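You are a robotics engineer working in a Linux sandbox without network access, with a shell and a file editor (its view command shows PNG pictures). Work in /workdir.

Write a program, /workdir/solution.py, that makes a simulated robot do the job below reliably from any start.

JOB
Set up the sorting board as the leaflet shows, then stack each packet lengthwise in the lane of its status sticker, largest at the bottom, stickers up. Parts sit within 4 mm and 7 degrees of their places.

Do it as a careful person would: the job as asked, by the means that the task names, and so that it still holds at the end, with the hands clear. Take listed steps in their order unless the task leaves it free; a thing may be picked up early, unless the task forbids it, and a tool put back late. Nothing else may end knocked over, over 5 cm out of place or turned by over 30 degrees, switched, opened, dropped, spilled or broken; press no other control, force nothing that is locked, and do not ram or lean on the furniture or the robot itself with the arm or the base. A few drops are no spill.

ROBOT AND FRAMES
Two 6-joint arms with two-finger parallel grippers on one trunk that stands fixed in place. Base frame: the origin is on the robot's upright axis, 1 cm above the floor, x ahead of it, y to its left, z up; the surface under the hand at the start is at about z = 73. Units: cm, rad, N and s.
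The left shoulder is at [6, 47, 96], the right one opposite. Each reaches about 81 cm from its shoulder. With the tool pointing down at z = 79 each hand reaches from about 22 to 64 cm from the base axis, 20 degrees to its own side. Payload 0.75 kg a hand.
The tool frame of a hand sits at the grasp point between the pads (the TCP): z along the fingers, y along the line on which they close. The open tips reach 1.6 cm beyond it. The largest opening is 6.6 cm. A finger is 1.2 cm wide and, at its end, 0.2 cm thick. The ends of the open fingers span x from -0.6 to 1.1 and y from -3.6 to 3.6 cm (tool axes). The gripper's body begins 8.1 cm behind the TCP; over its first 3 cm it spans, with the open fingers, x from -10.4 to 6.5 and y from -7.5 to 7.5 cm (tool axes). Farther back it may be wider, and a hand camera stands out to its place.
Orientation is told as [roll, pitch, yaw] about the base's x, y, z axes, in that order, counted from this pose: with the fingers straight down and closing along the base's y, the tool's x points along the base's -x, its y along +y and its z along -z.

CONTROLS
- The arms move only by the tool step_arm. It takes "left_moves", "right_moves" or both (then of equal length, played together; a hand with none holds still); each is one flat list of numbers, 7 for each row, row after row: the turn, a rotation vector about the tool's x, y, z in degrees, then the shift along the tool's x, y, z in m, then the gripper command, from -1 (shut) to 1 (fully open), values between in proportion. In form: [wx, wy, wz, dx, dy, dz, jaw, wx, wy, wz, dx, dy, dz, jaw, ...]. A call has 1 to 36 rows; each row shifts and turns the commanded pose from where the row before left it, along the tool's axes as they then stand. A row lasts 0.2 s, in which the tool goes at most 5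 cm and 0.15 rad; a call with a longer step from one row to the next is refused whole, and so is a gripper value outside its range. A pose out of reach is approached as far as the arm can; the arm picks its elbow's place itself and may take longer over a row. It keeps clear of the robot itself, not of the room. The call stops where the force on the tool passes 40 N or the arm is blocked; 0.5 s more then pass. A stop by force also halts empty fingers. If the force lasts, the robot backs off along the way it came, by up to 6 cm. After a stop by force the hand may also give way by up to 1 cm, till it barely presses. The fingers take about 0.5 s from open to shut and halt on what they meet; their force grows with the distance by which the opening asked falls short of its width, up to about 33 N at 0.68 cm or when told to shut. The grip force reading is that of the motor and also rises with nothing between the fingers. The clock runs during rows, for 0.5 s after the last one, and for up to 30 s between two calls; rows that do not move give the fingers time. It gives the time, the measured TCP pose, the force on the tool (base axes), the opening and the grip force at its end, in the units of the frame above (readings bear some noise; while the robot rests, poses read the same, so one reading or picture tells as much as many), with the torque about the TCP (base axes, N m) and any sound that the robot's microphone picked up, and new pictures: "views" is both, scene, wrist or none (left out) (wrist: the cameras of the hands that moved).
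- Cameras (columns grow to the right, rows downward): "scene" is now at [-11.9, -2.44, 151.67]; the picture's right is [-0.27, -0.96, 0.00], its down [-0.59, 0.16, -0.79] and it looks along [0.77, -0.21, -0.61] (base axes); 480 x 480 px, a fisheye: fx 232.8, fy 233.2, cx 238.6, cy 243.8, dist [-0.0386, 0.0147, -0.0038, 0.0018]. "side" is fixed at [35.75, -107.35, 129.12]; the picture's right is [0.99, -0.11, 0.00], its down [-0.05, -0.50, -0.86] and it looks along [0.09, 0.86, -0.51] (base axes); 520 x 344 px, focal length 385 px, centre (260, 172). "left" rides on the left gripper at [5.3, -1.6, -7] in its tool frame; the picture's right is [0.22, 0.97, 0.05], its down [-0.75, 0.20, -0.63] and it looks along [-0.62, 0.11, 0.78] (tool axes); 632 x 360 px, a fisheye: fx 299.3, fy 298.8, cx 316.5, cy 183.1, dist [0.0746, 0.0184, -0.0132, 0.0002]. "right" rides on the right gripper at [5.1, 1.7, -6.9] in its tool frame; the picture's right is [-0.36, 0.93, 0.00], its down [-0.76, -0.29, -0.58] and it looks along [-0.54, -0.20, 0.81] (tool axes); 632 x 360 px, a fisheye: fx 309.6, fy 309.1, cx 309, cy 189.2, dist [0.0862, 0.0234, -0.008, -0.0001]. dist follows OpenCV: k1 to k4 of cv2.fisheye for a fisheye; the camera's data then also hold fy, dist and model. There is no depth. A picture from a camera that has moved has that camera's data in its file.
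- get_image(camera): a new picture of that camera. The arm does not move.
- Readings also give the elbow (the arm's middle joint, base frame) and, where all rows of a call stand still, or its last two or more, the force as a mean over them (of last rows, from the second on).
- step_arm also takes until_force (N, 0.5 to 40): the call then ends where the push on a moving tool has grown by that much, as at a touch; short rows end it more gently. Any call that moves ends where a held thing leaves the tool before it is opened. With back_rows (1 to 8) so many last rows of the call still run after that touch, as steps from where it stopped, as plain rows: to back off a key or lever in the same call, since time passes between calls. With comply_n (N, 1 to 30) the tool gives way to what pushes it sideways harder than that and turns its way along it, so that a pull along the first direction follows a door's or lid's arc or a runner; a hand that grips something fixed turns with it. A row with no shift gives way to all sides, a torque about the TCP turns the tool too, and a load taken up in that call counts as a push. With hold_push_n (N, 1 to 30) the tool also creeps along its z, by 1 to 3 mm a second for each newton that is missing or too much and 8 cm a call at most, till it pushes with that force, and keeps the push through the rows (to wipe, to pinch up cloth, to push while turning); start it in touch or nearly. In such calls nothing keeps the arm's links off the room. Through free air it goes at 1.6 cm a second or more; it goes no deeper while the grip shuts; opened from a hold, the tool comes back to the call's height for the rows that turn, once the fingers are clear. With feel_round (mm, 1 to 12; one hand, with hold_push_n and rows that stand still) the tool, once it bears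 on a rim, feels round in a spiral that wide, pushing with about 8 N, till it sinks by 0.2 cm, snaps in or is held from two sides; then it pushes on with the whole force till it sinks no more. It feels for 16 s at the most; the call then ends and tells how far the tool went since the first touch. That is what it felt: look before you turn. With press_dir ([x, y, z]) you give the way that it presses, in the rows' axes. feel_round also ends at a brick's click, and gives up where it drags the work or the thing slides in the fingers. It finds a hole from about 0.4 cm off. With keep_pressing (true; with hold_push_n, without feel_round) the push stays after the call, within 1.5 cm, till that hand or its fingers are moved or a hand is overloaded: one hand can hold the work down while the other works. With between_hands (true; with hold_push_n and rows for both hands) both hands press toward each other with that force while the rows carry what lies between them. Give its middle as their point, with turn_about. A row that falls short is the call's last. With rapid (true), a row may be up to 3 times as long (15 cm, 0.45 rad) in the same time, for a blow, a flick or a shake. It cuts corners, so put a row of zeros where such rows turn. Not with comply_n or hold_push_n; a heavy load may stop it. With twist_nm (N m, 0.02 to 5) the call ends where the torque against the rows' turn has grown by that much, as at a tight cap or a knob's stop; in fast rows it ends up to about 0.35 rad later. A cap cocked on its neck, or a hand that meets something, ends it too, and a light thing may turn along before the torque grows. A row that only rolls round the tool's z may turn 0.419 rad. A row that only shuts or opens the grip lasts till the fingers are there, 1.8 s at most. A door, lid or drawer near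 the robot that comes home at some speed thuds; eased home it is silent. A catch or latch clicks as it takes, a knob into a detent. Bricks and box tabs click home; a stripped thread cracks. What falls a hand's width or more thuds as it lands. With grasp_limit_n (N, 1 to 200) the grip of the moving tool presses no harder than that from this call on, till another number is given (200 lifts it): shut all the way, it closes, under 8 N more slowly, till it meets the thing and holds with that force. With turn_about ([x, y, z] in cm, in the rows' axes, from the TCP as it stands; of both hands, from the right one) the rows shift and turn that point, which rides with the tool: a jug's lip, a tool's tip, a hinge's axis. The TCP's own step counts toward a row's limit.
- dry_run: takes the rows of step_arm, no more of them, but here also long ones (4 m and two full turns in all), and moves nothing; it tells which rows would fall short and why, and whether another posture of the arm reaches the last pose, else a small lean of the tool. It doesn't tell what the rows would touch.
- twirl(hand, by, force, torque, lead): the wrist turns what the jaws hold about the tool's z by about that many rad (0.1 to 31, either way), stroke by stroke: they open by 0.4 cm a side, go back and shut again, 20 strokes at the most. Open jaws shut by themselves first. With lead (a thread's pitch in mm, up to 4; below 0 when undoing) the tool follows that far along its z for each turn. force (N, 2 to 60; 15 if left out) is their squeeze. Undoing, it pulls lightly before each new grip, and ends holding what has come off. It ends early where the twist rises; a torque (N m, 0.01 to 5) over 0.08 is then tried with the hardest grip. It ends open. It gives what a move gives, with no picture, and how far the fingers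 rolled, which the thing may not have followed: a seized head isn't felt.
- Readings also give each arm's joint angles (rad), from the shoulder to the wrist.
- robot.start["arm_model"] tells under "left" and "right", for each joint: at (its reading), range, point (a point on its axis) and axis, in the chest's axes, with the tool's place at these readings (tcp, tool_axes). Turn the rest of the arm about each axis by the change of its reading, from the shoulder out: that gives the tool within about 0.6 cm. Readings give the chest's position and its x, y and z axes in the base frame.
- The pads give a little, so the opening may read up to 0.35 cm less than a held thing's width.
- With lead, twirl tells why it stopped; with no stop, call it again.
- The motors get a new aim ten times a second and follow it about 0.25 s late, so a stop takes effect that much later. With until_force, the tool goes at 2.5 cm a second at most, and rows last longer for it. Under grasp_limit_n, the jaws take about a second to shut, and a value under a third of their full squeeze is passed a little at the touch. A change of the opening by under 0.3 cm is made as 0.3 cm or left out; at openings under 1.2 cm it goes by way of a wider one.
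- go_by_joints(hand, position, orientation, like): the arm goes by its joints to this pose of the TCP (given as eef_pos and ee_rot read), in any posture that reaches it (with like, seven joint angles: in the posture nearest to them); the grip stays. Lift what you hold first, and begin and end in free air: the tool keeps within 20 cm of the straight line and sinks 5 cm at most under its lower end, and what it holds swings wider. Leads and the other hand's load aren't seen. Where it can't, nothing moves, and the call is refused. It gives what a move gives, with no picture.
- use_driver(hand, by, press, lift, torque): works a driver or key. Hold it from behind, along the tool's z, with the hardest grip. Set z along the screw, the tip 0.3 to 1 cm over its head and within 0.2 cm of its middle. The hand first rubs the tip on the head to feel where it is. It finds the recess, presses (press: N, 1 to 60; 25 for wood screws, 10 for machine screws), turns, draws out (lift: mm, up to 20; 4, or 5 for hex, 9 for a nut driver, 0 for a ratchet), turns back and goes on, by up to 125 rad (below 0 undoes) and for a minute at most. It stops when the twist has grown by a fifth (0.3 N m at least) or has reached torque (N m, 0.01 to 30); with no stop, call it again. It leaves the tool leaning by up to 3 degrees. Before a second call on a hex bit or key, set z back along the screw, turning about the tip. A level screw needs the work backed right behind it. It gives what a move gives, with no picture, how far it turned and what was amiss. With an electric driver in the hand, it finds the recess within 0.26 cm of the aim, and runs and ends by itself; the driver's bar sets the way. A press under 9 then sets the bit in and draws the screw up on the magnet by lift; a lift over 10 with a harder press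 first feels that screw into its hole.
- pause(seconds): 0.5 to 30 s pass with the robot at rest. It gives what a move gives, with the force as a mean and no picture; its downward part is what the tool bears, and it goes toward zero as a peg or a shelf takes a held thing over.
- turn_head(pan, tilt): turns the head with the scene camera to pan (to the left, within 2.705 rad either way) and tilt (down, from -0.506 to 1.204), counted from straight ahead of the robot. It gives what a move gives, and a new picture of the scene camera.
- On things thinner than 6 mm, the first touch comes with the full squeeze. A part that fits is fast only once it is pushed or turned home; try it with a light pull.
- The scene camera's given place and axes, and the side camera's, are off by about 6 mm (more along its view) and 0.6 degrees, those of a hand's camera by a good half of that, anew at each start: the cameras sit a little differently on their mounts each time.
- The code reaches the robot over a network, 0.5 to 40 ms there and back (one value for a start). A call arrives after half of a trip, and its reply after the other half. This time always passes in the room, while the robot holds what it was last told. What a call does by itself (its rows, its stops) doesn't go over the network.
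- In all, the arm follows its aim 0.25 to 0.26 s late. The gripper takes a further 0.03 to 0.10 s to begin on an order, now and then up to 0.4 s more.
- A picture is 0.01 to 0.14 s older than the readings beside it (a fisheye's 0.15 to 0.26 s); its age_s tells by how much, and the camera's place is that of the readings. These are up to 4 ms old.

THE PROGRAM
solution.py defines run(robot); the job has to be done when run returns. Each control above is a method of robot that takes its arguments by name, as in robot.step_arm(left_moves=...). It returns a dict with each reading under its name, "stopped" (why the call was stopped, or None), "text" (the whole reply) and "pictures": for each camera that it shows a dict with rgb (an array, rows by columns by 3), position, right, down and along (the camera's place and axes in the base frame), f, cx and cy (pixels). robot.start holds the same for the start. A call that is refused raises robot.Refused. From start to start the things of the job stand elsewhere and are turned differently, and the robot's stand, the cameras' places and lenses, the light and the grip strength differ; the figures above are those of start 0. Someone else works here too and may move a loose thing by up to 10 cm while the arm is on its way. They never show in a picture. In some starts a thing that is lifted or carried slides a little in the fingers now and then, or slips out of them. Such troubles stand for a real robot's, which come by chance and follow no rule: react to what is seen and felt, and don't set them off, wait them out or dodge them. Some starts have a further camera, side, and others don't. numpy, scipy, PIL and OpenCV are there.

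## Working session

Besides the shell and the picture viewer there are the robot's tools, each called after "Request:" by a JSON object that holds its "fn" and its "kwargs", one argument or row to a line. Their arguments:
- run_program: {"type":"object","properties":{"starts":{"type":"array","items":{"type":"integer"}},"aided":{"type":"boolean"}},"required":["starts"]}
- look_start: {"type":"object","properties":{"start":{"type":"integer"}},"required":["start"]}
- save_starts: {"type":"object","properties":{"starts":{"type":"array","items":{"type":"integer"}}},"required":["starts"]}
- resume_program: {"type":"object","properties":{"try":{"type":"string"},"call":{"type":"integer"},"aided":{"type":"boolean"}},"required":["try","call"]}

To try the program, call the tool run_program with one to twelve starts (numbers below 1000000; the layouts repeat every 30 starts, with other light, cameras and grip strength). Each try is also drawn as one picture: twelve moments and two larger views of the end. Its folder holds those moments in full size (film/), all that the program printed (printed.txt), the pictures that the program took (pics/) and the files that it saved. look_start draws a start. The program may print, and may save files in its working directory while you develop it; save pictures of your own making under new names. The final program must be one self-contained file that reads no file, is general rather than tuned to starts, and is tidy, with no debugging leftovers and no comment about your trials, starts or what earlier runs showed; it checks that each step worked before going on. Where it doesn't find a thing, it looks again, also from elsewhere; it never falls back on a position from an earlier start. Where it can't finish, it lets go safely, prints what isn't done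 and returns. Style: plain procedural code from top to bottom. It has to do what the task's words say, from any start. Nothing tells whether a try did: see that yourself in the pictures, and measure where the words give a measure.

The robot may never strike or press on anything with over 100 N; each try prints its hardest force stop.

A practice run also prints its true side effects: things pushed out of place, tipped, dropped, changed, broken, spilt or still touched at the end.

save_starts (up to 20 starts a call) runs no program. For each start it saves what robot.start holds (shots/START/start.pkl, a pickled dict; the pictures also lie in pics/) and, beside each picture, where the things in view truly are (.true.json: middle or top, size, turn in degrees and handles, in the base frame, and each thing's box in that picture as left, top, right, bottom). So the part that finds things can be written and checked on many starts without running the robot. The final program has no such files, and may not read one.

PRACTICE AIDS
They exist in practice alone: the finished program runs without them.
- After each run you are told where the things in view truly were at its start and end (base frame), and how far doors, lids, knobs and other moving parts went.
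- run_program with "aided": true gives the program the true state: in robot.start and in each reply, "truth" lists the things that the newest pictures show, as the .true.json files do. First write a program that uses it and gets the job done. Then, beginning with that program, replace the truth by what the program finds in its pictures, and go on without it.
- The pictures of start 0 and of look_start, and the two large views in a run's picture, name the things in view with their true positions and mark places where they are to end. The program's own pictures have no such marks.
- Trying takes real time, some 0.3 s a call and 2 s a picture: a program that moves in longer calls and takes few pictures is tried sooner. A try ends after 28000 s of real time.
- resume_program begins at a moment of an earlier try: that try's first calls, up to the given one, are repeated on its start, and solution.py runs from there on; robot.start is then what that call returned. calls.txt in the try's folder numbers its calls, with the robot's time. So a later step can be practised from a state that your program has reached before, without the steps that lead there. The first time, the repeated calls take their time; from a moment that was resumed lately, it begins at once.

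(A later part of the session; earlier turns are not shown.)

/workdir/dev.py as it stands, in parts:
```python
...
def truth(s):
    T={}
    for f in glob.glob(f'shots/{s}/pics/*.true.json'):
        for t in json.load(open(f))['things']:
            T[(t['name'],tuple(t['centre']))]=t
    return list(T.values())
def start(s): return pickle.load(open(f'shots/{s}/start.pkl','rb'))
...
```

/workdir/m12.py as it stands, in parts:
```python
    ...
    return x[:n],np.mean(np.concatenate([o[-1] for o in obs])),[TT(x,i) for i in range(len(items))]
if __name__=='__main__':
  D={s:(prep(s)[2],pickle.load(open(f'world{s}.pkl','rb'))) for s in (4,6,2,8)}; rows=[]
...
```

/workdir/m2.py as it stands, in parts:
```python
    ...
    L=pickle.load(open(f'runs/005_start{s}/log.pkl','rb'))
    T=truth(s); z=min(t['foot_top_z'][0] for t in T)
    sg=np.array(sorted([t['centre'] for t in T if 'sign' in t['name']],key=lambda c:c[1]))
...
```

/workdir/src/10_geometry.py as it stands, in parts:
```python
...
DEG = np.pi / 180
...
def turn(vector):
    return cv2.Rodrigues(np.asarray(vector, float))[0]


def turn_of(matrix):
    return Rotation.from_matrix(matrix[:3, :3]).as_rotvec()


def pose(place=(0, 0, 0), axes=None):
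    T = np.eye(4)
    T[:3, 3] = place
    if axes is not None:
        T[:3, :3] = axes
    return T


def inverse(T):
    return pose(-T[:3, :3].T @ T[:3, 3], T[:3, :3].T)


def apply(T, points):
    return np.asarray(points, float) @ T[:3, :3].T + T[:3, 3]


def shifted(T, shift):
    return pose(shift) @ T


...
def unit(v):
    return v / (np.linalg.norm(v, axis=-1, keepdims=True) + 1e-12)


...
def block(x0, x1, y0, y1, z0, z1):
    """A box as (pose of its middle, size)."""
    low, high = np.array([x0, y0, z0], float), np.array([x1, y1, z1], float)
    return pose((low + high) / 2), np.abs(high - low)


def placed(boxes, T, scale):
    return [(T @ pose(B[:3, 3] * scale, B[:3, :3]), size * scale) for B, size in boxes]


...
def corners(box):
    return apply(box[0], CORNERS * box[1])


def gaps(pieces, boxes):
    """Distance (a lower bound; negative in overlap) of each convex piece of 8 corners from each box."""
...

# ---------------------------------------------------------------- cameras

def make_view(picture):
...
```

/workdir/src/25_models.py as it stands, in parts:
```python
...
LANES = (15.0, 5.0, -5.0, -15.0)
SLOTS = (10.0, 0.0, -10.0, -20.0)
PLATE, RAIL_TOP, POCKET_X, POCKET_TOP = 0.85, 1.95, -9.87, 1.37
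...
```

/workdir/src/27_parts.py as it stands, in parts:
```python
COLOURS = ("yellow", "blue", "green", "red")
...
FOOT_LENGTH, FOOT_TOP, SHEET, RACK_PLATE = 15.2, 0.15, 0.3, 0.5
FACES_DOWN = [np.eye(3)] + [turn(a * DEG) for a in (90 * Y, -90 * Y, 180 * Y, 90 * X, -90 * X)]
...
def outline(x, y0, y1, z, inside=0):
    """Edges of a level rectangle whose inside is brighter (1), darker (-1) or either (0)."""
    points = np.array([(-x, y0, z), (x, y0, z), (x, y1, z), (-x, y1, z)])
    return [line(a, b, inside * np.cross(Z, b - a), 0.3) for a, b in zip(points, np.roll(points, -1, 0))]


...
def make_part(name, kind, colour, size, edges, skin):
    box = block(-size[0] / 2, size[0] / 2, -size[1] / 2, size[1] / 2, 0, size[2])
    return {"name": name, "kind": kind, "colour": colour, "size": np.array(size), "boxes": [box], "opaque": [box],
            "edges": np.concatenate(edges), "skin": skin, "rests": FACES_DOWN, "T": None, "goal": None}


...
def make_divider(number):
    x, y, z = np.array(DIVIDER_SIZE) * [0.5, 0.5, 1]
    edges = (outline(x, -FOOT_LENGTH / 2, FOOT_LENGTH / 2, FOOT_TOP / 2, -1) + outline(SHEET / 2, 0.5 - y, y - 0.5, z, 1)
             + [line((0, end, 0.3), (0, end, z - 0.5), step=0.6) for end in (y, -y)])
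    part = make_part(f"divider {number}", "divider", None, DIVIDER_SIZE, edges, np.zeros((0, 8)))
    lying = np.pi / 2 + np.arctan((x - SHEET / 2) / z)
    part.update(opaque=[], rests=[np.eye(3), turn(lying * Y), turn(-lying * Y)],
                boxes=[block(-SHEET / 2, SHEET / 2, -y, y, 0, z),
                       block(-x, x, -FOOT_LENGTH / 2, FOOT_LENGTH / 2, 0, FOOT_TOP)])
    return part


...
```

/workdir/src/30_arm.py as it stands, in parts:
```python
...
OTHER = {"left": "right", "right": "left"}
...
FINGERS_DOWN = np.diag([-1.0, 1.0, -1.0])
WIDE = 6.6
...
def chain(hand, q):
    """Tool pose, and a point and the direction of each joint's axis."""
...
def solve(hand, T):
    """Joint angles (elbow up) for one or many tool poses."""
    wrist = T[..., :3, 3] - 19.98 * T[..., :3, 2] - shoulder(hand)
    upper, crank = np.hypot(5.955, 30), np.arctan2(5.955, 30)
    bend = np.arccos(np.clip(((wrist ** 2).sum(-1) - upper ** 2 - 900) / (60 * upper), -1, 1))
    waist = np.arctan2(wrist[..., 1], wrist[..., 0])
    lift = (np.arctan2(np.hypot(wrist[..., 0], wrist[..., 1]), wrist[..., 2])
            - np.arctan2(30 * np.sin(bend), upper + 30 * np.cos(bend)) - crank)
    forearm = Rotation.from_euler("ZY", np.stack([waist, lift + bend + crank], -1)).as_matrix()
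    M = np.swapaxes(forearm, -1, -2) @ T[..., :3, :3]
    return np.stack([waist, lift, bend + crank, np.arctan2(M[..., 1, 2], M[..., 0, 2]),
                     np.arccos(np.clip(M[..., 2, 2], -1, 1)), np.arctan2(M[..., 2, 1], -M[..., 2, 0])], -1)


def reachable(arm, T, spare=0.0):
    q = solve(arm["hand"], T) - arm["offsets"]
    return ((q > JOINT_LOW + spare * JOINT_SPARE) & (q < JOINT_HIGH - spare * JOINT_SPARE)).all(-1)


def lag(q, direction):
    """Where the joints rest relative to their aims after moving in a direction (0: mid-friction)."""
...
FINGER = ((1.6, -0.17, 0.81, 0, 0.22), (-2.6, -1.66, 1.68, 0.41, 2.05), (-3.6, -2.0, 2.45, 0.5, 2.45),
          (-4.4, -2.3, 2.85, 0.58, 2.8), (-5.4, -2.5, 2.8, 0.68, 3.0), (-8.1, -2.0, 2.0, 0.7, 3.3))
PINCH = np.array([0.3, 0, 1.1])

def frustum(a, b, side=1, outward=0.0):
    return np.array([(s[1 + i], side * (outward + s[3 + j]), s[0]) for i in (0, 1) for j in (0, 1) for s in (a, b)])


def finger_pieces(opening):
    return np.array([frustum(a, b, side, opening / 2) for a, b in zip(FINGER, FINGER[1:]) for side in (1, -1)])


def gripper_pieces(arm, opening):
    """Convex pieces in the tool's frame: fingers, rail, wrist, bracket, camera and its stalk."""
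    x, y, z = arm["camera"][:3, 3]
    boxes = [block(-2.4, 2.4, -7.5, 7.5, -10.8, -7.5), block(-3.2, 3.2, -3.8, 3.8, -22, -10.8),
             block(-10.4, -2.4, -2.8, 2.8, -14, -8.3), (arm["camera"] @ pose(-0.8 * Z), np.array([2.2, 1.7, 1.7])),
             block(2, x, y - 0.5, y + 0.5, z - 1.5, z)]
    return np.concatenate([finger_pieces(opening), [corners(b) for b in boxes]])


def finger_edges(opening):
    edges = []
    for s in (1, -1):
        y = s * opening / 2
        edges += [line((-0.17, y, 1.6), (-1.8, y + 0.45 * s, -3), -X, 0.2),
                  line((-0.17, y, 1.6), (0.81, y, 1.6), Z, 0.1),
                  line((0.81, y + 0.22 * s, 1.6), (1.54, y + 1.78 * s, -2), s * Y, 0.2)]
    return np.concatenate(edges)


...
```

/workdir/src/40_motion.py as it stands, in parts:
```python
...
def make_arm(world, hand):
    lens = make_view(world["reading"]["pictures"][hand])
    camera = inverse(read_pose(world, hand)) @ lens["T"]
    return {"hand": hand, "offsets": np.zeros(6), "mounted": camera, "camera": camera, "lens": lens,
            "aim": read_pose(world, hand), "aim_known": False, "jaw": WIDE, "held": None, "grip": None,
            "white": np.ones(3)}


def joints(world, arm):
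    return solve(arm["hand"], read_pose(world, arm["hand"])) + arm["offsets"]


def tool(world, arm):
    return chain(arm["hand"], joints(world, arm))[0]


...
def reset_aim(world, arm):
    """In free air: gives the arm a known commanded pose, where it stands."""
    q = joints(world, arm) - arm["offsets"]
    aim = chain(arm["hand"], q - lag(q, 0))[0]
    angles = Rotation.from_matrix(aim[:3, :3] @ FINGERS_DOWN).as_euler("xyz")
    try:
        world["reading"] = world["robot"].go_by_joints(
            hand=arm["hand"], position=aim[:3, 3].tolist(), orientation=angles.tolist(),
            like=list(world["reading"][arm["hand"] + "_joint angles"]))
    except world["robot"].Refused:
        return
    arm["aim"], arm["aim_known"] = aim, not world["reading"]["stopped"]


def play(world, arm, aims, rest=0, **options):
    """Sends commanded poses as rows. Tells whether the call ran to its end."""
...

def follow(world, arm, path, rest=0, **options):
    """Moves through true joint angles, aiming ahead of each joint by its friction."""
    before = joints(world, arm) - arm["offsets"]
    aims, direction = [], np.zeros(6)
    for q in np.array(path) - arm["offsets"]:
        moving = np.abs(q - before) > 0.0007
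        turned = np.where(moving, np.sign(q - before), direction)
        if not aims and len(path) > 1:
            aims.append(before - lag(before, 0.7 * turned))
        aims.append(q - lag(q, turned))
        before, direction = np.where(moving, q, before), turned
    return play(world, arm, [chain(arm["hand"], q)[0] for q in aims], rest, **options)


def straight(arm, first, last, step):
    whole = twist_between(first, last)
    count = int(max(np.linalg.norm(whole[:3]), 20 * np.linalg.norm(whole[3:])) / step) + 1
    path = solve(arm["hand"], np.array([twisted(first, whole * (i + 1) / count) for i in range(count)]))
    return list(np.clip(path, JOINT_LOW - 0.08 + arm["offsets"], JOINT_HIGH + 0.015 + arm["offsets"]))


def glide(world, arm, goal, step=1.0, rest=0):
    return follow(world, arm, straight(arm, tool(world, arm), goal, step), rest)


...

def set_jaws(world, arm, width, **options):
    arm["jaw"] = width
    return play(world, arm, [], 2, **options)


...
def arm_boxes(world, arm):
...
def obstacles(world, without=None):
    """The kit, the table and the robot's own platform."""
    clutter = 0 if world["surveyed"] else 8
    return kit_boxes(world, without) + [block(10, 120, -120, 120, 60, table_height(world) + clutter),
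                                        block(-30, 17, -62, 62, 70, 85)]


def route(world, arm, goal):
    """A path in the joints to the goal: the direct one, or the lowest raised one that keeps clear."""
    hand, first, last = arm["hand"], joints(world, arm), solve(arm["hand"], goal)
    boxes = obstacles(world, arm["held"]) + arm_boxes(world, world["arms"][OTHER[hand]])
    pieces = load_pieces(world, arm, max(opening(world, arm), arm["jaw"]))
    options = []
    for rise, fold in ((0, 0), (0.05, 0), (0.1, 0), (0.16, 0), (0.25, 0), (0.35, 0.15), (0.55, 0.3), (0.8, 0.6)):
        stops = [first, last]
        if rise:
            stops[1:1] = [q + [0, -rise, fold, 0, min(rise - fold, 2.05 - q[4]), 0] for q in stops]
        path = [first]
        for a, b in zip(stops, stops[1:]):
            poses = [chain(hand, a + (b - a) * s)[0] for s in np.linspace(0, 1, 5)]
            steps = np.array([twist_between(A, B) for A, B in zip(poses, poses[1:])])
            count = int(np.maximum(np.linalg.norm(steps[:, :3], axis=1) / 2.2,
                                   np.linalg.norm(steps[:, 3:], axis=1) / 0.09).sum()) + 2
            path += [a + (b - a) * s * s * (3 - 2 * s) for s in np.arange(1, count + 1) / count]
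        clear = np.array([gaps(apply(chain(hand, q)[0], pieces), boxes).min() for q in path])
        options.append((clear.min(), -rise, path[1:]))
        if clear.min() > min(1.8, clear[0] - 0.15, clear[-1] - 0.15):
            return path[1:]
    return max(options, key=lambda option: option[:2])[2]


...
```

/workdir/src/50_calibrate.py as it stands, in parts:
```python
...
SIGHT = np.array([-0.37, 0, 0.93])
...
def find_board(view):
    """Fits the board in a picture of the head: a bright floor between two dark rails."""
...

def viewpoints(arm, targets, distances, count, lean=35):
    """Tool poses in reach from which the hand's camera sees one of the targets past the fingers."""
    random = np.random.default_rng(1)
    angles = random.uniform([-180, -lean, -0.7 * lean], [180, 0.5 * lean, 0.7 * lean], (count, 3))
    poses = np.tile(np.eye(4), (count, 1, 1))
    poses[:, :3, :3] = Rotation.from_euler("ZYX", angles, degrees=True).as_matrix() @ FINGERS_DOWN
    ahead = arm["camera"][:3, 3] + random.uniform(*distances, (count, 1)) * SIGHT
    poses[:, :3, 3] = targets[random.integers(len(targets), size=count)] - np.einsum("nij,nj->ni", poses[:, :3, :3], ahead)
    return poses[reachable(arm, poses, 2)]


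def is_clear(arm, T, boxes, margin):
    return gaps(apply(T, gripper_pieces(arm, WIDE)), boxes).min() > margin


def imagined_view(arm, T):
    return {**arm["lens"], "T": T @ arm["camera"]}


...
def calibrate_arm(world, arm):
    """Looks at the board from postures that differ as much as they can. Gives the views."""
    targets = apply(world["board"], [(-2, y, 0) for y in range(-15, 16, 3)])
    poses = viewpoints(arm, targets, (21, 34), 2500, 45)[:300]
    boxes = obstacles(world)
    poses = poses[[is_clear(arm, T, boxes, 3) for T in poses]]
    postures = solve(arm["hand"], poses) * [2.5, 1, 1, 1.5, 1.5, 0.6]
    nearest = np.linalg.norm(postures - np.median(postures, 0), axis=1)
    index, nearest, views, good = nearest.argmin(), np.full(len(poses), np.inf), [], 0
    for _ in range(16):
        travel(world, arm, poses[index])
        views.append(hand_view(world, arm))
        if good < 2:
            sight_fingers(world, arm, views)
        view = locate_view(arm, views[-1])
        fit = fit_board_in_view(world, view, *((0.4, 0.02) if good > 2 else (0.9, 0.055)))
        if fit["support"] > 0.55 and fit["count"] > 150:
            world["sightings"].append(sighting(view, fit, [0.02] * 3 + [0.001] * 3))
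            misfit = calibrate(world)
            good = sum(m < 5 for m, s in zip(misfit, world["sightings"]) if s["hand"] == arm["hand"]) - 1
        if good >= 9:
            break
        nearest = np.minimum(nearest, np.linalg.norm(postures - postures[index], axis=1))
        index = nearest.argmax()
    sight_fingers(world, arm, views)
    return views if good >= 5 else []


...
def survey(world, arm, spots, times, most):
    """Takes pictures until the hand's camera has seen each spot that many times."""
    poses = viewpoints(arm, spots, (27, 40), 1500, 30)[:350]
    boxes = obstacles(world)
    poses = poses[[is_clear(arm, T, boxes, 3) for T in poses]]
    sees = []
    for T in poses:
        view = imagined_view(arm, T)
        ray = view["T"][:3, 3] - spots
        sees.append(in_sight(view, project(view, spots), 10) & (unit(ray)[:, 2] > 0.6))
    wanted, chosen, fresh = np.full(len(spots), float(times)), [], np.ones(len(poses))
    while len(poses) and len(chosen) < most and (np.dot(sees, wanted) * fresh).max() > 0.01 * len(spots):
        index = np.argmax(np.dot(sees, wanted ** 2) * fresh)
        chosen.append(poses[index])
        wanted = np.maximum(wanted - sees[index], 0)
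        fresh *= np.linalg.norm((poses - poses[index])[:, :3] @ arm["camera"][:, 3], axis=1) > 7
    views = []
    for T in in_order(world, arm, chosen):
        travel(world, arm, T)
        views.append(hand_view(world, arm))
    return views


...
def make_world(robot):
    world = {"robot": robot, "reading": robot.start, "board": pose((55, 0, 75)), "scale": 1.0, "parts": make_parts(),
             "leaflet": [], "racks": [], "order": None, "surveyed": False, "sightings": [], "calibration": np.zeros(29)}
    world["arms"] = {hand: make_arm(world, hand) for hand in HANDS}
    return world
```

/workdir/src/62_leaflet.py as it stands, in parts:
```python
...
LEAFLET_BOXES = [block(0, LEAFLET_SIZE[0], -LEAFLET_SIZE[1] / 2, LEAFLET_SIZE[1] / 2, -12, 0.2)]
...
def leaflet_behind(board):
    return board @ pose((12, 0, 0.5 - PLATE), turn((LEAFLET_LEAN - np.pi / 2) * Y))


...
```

```bash
cd /workdir
python3 - <<'E'
p='/workdir/src/30_arm.py'; s=open(p).read()
s=s.replace("/ (60 * upper), -1, 1))","/ (60 * upper), -1, 0.99))")
s=s.replace('''    forearm = Rotation.from_euler("ZY", np.stack([waist, lift + bend + crank], -1)).as_matrix()
''','''    forearm = turns(Z, waist) @ turns(Y, lift + bend + crank)
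''')
s=s.replace("PINCH = np.array([0.3, 0, 1.1])","TIP, PINCH = np.array([0.32, 0, 1.6]), np.array([0.32, 0, 1.25])")
s=s.replace('''def finger_pieces(opening):
    return np.array([frustum(a, b, side, opening / 2) for a, b in zip(FINGER, FINGER[1:]) for side in (1, -1)])
''','''def finger_pieces(opening, sections=FINGER):
    return np.array([frustum(a, b, side, opening / 2) for a, b in zip(sections, sections[1:]) for side in (1, -1)])
''')
a=s.index('def gripper_pieces'); b=s.index('def finger_edges')
s=s[:a]+'''def body_boxes(arm):
    """In the tool's frame: the fingers' rail, the wrist, the bracket, the camera and its stalk."""
    x, y, z = arm["camera"][:3, 3]
    return [block(-2.4, 2.4, -7.5, 7.5, -10.8, -7.5), block(-3.2, 3.2, -3.8, 3.8, -22, -10.8),
            block(-10.4, -2.4, -2.8, 2.8, -14, -8.3), (arm["camera"] @ pose(-0.8 * Z), np.array([2.2, 1.7, 1.7])),
            block(2, x, y - 0.5, y + 0.5, z - 1.5, z)]


def gripper_pieces(arm, opening):
    return np.concatenate([finger_pieces(opening), [corners(box) for box in body_boxes(arm)]])


def gripper_boxes(arm, opening):
    slices = finger_pieces(opening, list(np.linspace(FINGER[0], FINGER[1], 5)) + list(FINGER[2:]))
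    return [block(*np.c_[piece.min(0), piece.max(0)].ravel()) for piece in slices] + body_boxes(arm)


'''+s[b:]
open(p,'w').write(s)

p='/workdir/src/10_geometry.py'; s=open(p).read()
s=s.replace('''def turn_of(''','''def turns(axis, angles):
    """Turns about one axis by one or many angles."""
    angles, cross = np.asarray(angles)[..., None, None], np.cross(np.eye(3), axis)
    return np.eye(3) + np.sin(angles) * cross + (1 - np.cos(angles)) * (cross @ cross)


def turn_of(''')
s=s.replace('''def pose(place=(0, 0, 0), axes=None):
    T = np.eye(4)
    T[:3, 3] = place
    if axes is not None:
        T[:3, :3] = axes
    return T
''','''def pose(place=(0, 0, 0), axes=np.eye(3)):
    """One or many poses."""
    T = np.zeros(np.broadcast_shapes(np.shape(place)[:-1], axes.shape[:-2]) + (4, 4))
    T[..., :3, :3], T[..., :3, 3], T[..., 3, 3] = axes, place, 1
    return T


def about(point, axes):
    """A turn about a point."""
    return pose(point - axes @ point, axes)
''')
s=s.replace('''# ---------------------------------------------------------------- cameras''','''def clearances(pieces, poses, boxes):
    """For each pose, the least gap between the pieces in that pose and the boxes, up to 4 cm."""
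    out = np.full(len(poses), 4.0)
    middles = poses[:, None, :3, 3] + pieces.mean(1) @ np.swapaxes(poses[:, :3, :3], 1, 2)
    radii = np.linalg.norm(pieces - pieces.mean(1, keepdims=True), axis=2).max(1)
    for T, size in boxes:
        distance = np.linalg.norm(np.maximum(np.abs(apply(inverse(T), middles)) - size / 2, 0), axis=2) - radii
        which, piece = np.nonzero((distance < out[:, None]) & (out[:, None] > -0.5))
        if len(which):
            moved = pieces[piece] @ np.swapaxes(poses[which, :3, :3], 1, 2) + poses[which, None, :3, 3]
            np.minimum.at(out, which, gaps(moved, [(T, size)])[:, 0])
    return out


# ---------------------------------------------------------------- cameras''')
open(p,'w').write(s)

p='/workdir/src/27_parts.py'; s=open(p).read()
s=s.replace('''    box = block(-size[0] / 2, size[0] / 2, -size[1] / 2, size[1] / 2, 0, size[2])
    return {"name": name, "kind": kind, "colour": colour, "size": np.array(size), "boxes": [box], "opaque": [box],
            "edges": np.concatenate(edges), "skin": skin, "rests": FACES_DOWN, "T": None, "goal": None}''','''    middle, size = pose(size[2] / 2 * Z), np.array(size)
    return {"name": name, "kind": kind, "colour": colour, "size": size, "boxes": [(middle, size)],
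            "opaque": [(middle, size - 0.1)], "edges": np.concatenate(edges), "skin": skin, "rests": FACES_DOWN,
            "T": None, "seat": None}''')
s=s.replace("outline(SHEET / 2, 0.5 - y, y - 0.5, z, 1)","outline(0.12, 0.5 - y, y - 0.5, z, 1)")
open(p,'w').write(s)

p='/workdir/src/40_motion.py'; s=open(p).read()
a=s.index('def follow'); b=s.index('def straight')
s=s[:a]+'''def follow(world, arm, path, rest=0, free=True):
    """Moves through true joint angles, aiming ahead of each joint by its friction.

    In free air, what each joint then misses corrects the next moves in that direction.
    """
    before, index = joints(world, arm) - arm["offsets"], np.arange(6)
    aims, direction, standing = [], np.zeros(6, int), solve(arm["hand"], arm["aim"]) - before
    for q in np.array(path) - arm["offsets"]:
        moving = np.abs(q - before) > 0.0005
        direction = np.where(moving, np.sign(q - before).astype(int), direction)
        lead = np.where(direction == 0, standing, -lag(q, direction) - arm["miss"][direction, index])
        if not aims and len(path) > 1:
            aims.append(before + 0.15 * standing + 0.85 * lead)
        aims.append(q + lead)
        before = np.where(moving, q, before)
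    if not play(world, arm, [chain(arm["hand"], q)[0] for q in aims], rest):
        return False
    arm["direction"] = np.where(direction == 0, arm["direction"], direction)
    if free:
        miss = np.clip(joints(world, arm) - path[-1], -0.03, 0.03) * (0.85 if len(path) == 1 else 0.6)
        arm["miss"][direction, index] += miss
        arm["miss"][-direction, index] += 0.4 * miss
    return True


'''+s[b:]
a=s.index('def glide'); b=s.index('def set_jaws')
s=s[:a]+'''def glide(world, arm, goal, step=1.0, free=True):
    return follow(world, arm, straight(arm, tool(world, arm), goal, step), 0, free)


def settle(world, arm, goal, points, tolerance, tries=7):
    """Nudges the joints until points of the tool lie within a tolerance (x, y, z) of their goal."""
    for attempt in range(tries + 1):
        q = joints(world, arm)
        T, pivots, axes = chain(arm["hand"], q)
        error = (apply(goal, points) - apply(T, points)) / tolerance
        if np.abs(error).max() < 1 or attempt == tries:
            return np.abs(error).max() < 2.5
        rate = (np.cross(axes[:, None], apply(T, points) - pivots[:, None]) / tolerance).reshape(6, -1)
        ease = np.full(6, 0.012)
        for _ in range(2):
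            step = np.linalg.solve(rate @ rate.T + np.diag(ease ** -2.0), rate @ error.ravel())
            ease = np.where(step * arm["direction"] < 0, [0.008, 0.002, 0.004, 0.008, 0.008, 0.008], ease)
        if not follow(world, arm, [q + step]):
            return False


'''+s[b:]
s=s.replace('"white": np.ones(3)}','"white": np.ones(3), "miss": np.zeros((3, 6)), "direction": np.zeros(6, int)}')
s=s.replace('''    arm["aim"], arm["aim_known"] = aim, not world["reading"]["stopped"]''','''    arm.update(aim=aim, aim_known=not world["reading"]["stopped"], miss=np.zeros((3, 6)))''')
s=s.replace("clear = np.array([gaps(apply(chain(hand, q)[0], pieces), boxes).min() for q in path])","clear = clearances(pieces, np.array([chain(hand, q)[0] for q in path]), boxes)")
open(p,'w').write(s)

p='/workdir/src/50_calibrate.py'; s=open(p).read()
a=s.index('def viewpoints'); b=s.index('def imagined_view')
s=s[:a]+'''def viewpoints(world, arm, targets, distances, count, lean):
    """Free tool poses in reach from which the hand's camera sees one of the targets past the fingers."""
    random, many = world["random"], 12 * count
    angles = random.uniform([-180, -lean, -0.7 * lean], [180, 0.5 * lean, 0.7 * lean], (many, 3))
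    axes = Rotation.from_euler("ZYX", angles, degrees=True).as_matrix() @ FINGERS_DOWN
    ahead = arm["camera"][:3, 3] + random.uniform(*distances, (many, 1)) * SIGHT
    poses = pose(random.choice(targets, many) - np.einsum("nij,nj->ni", axes, ahead), axes)
    poses = poses[reachable(arm, poses, 2)][:2 * count]
    boxes = obstacles(world) + arm_boxes(world, world["arms"][OTHER[arm["hand"]]])
    return poses[clearances(gripper_pieces(arm, WIDE), poses, boxes) > 3][:count]


'''+s[b:]
s=s.replace('''    poses = viewpoints(arm, targets, (21, 34), 2500, 45)[:300]
    boxes = obstacles(world)
    poses = poses[[is_clear(arm, T, boxes, 3) for T in poses]]
''','''    poses = viewpoints(world, arm, targets, (21, 34), 250, 45)
''').replace('''    poses = viewpoints(arm, spots, (27, 40), 1500, 30)[:350]
    boxes = obstacles(world)
    poses = poses[[is_clear(arm, T, boxes, 3) for T in poses]]
    sees = []
''','''    poses, sees = viewpoints(world, arm, spots, (27, 40), 300, 30), []
''').replace('"calibration": np.zeros(29)}','"calibration": np.zeros(29),\n             "random": np.random.default_rng(1)}')
open(p,'w').write(s)
E
cat > src/70_plan.py <<'E'
# ---------------------------------------------------------------- planning grasps
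# A hold is one arm's grasp of a part at one place: "grasp" is the tool's pose in the part's frame,
# "tool" its pose in the room (rolled off the grasp where reach demands it), "cost" its risk.

HOVER, REGRASP_COST = 6.0, 2.5


def list_grasps(world, part, T):
    """The pinches on the side of the part that is uppermost in this pose: poses, widths and costs."""
    inward = max((X, Y, Z, -X, -Y, -Z), key=lambda axis: -T[2, :3] @ axis)
    grasps = []
    for (B, size), closing in zip(placed([part["boxes"][0], part["boxes"][-1]], pose(), world["scale"]), (X, Z)):
        if inward @ closing:
            continue
        along, thickness = np.cross(closing, inward), abs(size @ inward)
        span = abs(size @ along) / 2 - 1.0
        depths = [d for d in (1.0, 1.5, 2.0) if d < thickness - 0.9]
        if part["kind"] == "divider" and closing[2]:
            depths = [0.8]
        for lean, offset, depth, flip in itertools.product(np.arange(-60, 61, 7.5) * DEG, np.linspace(-span, span, 9),
                                                           depths or [thickness - 0.06], (1, -1)):
            ahead = np.cos(lean) * inward + np.sin(lean) * along
            axes = np.array([flip * (np.cos(lean) * along - np.sin(lean) * inward), flip * closing, ahead]).T
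            tip = B[:3, 3] + offset * along + (depth - thickness / 2) * inward
            cost = 0.03 * offset ** 2 + 0.3 * (offset / span) ** 2 + 0.6 * (2 - depth) ** 2 + 0.7 * lean ** 2
            grasps.append((pose(tip - axes @ TIP, axes), size @ closing, cost))
    return [np.array(column) for column in zip(*grasps)]


def jaw_gap(width, roll=0.0):
    """The least opening with which the fingers pass down or up beside a part."""
    return min(width + (0.7 if width > 1 else 1.2) + 2.2 * abs(roll), WIDE)


def pose_costs(arm, tools, widths, boxes, roll=0.0):
    """The risk of working at each tool pose: infinite out of reach or without room."""
    costs = np.full(len(tools), np.inf)
    usable = reachable(arm, tools, 0.5) & (tools[:, 2, 2] < -0.45)
    usable[usable] = reachable(arm, shifted(tools[usable], HOVER * Z))
    for width in np.unique(widths[usable]):
        some = usable & (widths == width)
        room = clearances(gripper_pieces(arm, jaw_gap(width, roll)), tools[some], boxes)
        costs[some] = np.where(room > -0.15, 3 * np.exp(-room / 0.3) + 0.5 * np.exp(-room), np.inf)
        costs[some] += 0.2 * sum(~reachable(arm, tools[some], spare) for spare in (1.2, 2, 3))
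    return costs


def list_holds(world, part, T, grasps, taking):
    """For each arm and grasp, the best hold for taking the part from a pose or for leaving it there."""
    poses, widths, own_costs = grasps
    boxes, holds = obstacles(world, part), {}
    usual = {"packet": 9, "sign": 15, "divider": 12}[part["kind"]] * DEG * (1 if taking else 0.6)
    rolls = np.array([0, 0.5, -0.5, 1, -1, 1.5, -1.5, 2, -2, 2.5, -2.5]) * usual
    for arm in world["arms"].values():
        body = np.array([corners(box) for box in body_boxes(arm)])
        best = np.where(clearances(body, poses, placed(part["boxes"], pose(), world["scale"])) > 0.8, np.inf, -1)
        for roll in rolls if taking or part["kind"] == "packet" else rolls[:1]:
            index = np.flatnonzero(best > (roll / usual) ** 2 + 0.5)
            if taking:
                level = unit(np.cross(Z, (T @ poses[index])[:, :3, 1]))
                tilt = Rotation.from_rotvec(roll * level).as_matrix()
                tools = pose((T @ poses[index] @ pose(PINCH))[:, :3, 3], tilt @ (T @ poses[index])[:, :3, :3]) @ pose(-PINCH)
            else:
                edge = np.sign(roll) * part["size"][0] * world["scale"] / 2 * X
                tools = T @ about(edge, turn(roll * Y)) @ poses[index]
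            costs = pose_costs(arm, tools, widths[index], boxes, roll) + (roll / usual) ** 2 + 0.5 * bool(roll)
            for i, tool_pose, cost in zip(index, tools, costs):
                if cost < best[i]:
                    best[i] = cost
                    holds[arm["hand"], i] = {"hand": arm["hand"], "grasp": poses[i], "width": widths[i], "roll": roll,
                                             "tool": tool_pose, "cost": cost + own_costs[i] / 2}
    return holds


E
cat > m15.py <<'E'
from lib import *
import sys,os
CN={'done':'green','pending':'yellow','process':'blue','problem':'red'}
def fake(s):
    S=start(s)
    class R: start=S
    w=make_world(R); tr=truth(s)
    B=pickle.load(open('boards.pkl','rb')) if os.path.exists('boards.pkl') else {}
    if s not in B: B[s]=find_board(make_view(S['pictures']['scene']))['T']; pickle.dump(B,open('boards.pkl','wb'))
    d=[t for t in tr if 'divider' in t['name']]; k=d[0]['size'][1]/17.7; th=d[0]['foot_top_z'][0]
    w['scale']=k; w['board']=B[s].copy(); e=np.array(S['pictures']['scene']['position']); w['board'][:3,3]=e+(B[s][:3,3]-e)*(th+PLATE*k-e[2])/(B[s][2,3]-e[2]); w['surveyed']=True; w['order']=COLOURS
    w['leaflet']=placed(LEAFLET_BOXES,leaflet_behind(w['board']),1); N={p['name']:p for p in w['parts']}; n=0
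    for t in tr:
        W=t['name'].split(); T=pose((*t['centre'][:2],t['foot_top_z'][0]),turn(Z*t['yaw']*DEG))
        if W[-1]=='divider':
            n+=1
            if n<5: N['divider %d'%n]['T']=T
        elif W[-1]=='sign': N[W[0]+' sign']['T']=T@pose(axes=turn(Z*np.pi/2))
        else: N['%s %s packet'%(W[0],CN[W[-2]])]['T']=T
    return w
def desc(h,T):
    g=h['grasp']; tip=apply(g,TIP); return '%s c%.1f l%.0f s%.1f z%.1f r%.0f'%(h['hand'][0],h['cost'],np.arcsin(g[1,2])/DEG,tip[1],tip[2],h['roll']/DEG)
if __name__=='__main__':
  for s in range(int(sys.argv[1]),int(sys.argv[2])):
    w=fake(s); k=w['scale']; P=w['parts']; H={c:0 for c in COLOURS}; t0=time.time(); out=[]
    for i,p in enumerate(P[15:]+P[11:15]+P[:11]):
        if p['kind']=='divider': G=pose((0,SLOTS[i]*k,0),turn(-Z*np.pi/2))
        elif p['kind']=='sign': G=pose((POCKET_X*k,LANES[COLOURS.index(p['colour'])]*k,0))
        else: G=pose((0,LANES[COLOURS.index(p['colour'])]*k,H[p['colour']]),turn(-Z*np.pi/2)); H[p['colour']]+=p['size'][2]*k
        G=w['board']@G; gr=list_grasps(w,p,G)
        for tag,T,tk in (('pick',p['T'],True),('place',G,False)):
            if T is None: continue
            hs=list_holds(w,p,T,gr,tk); b=min(hs.values(),key=lambda h:h['cost'],default=None)
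            if b is None or b['cost']>3: out.append('%s %s: %s'%(tag,p['name'].replace(' packet',''),desc(b,T) if b else 'NONE'))
        p['T']=G
    print(s,w['board'][:2,3].round(),'%.2f %.0fs'%(k,time.time()-t0),' | '.join(out),flush=True)
E
export OPENBLAS_NUM_THREADS=1; python3 m15.py 0 15 > a.txt & python3 m15.py 15 30 > b.txt; wait; cat a.txt b.txt
```

```text
0 [ 56. -14.] 0.98 4s 
1 [54. -3.] 0.96 4s 
2 [ 55. -27.] 0.98 4s 
3 [62. -3.] 1.02 3s pick yellow sign: l c4.6 l-7 s-0.6 z3.9 r-30
4 [54. -6.] 1.04 4s 
5 [52.  5.] 1.03 4s 
6 [ 54. -17.] 1.03 4s 
7 [ 55. -21.] 1.04 4s 
8 [ 62. -11.] 1.05 3s pick red sign: r c3.2 l15 s-1.8 z4.6 r-22 | pick medium red: l c3.9 l-15 s-2.1 z3.2 r9
9 [55.  1.] 1.03 4s 
10 [54. -3.] 0.98 4s 
11 [57. -6.] 1.03 4s 
12 [ 52. -18.] 1.01 4s 
13 [ 57. -19.] 0.94 4s pick green sign: l c5.7 l22 s-2.0 z3.9 r-30
14 [56. -1.] 0.95 4s 
15 [ 53. -22.] 0.94 4s 
16 [56. 13.] 1.03 4s 
17 [ 56. -13.] 0.93 4s 
18 [55. -6.] 0.96 4s 
19 [51. -7.] 0.95 4s 
20 [54. -8.] 1.01 4s 
21 [60. -6.] 0.99 3s pick blue sign: l c3.0 l15 s0.0 z4.3 r22
22 [52. -6.] 0.97 5s 
23 [53. -6.] 1.00 4s 
24 [ 48. -16.] 0.94 5s 
25 [55. -7.] 1.00 4s 
26 [ 55. -20.] 1.03 4s 
27 [ 52. -26.] 0.99 4s 
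28 [56. -5.] 0.96 4s 
29 [ 53. -17.] 0.94 4s 
```

```bash
cd /workdir && ls && wc -l src/* && cat build.sh
```

```text
a.txt
b.txt
bm.py
boards.pkl
build.sh
dbg0.py
dbg1.py
dbg2.py
dbg3.py
dbg4.py
dev.py
digits.pkl
fits.pkl
jaws.pkl
lib.py
m1.py
m10.py
m11.py
m12.py
m13.py
m14.py
m15.py
m2.py
m3.py
m4.py
m5.py
m6.py
m7.py
m8.py
m9.py
masks.pkl
o.txt
par.pkl
pics
pk.pkl
runs
sd.pkl
shots
solution.py
src
start0
up.py
v
world2.pkl
world4.pkl
world6.pkl
world8.pkl
  177 src/10_geometry.py
  125 src/20_edges.py
   61 src/25_models.py
   85 src/27_parts.py
  108 src/30_arm.py
  191 src/40_motion.py
  227 src/50_calibrate.py
  172 src/60_find.py
   56 src/62_leaflet.py
   24 src/64_stock.py
   74 src/70_plan.py
   34 src/kin0.py
 1334 total
cd /workdir; cat src/[0-9]*.py $1 > solution.py; python3 -c "import solution"
```

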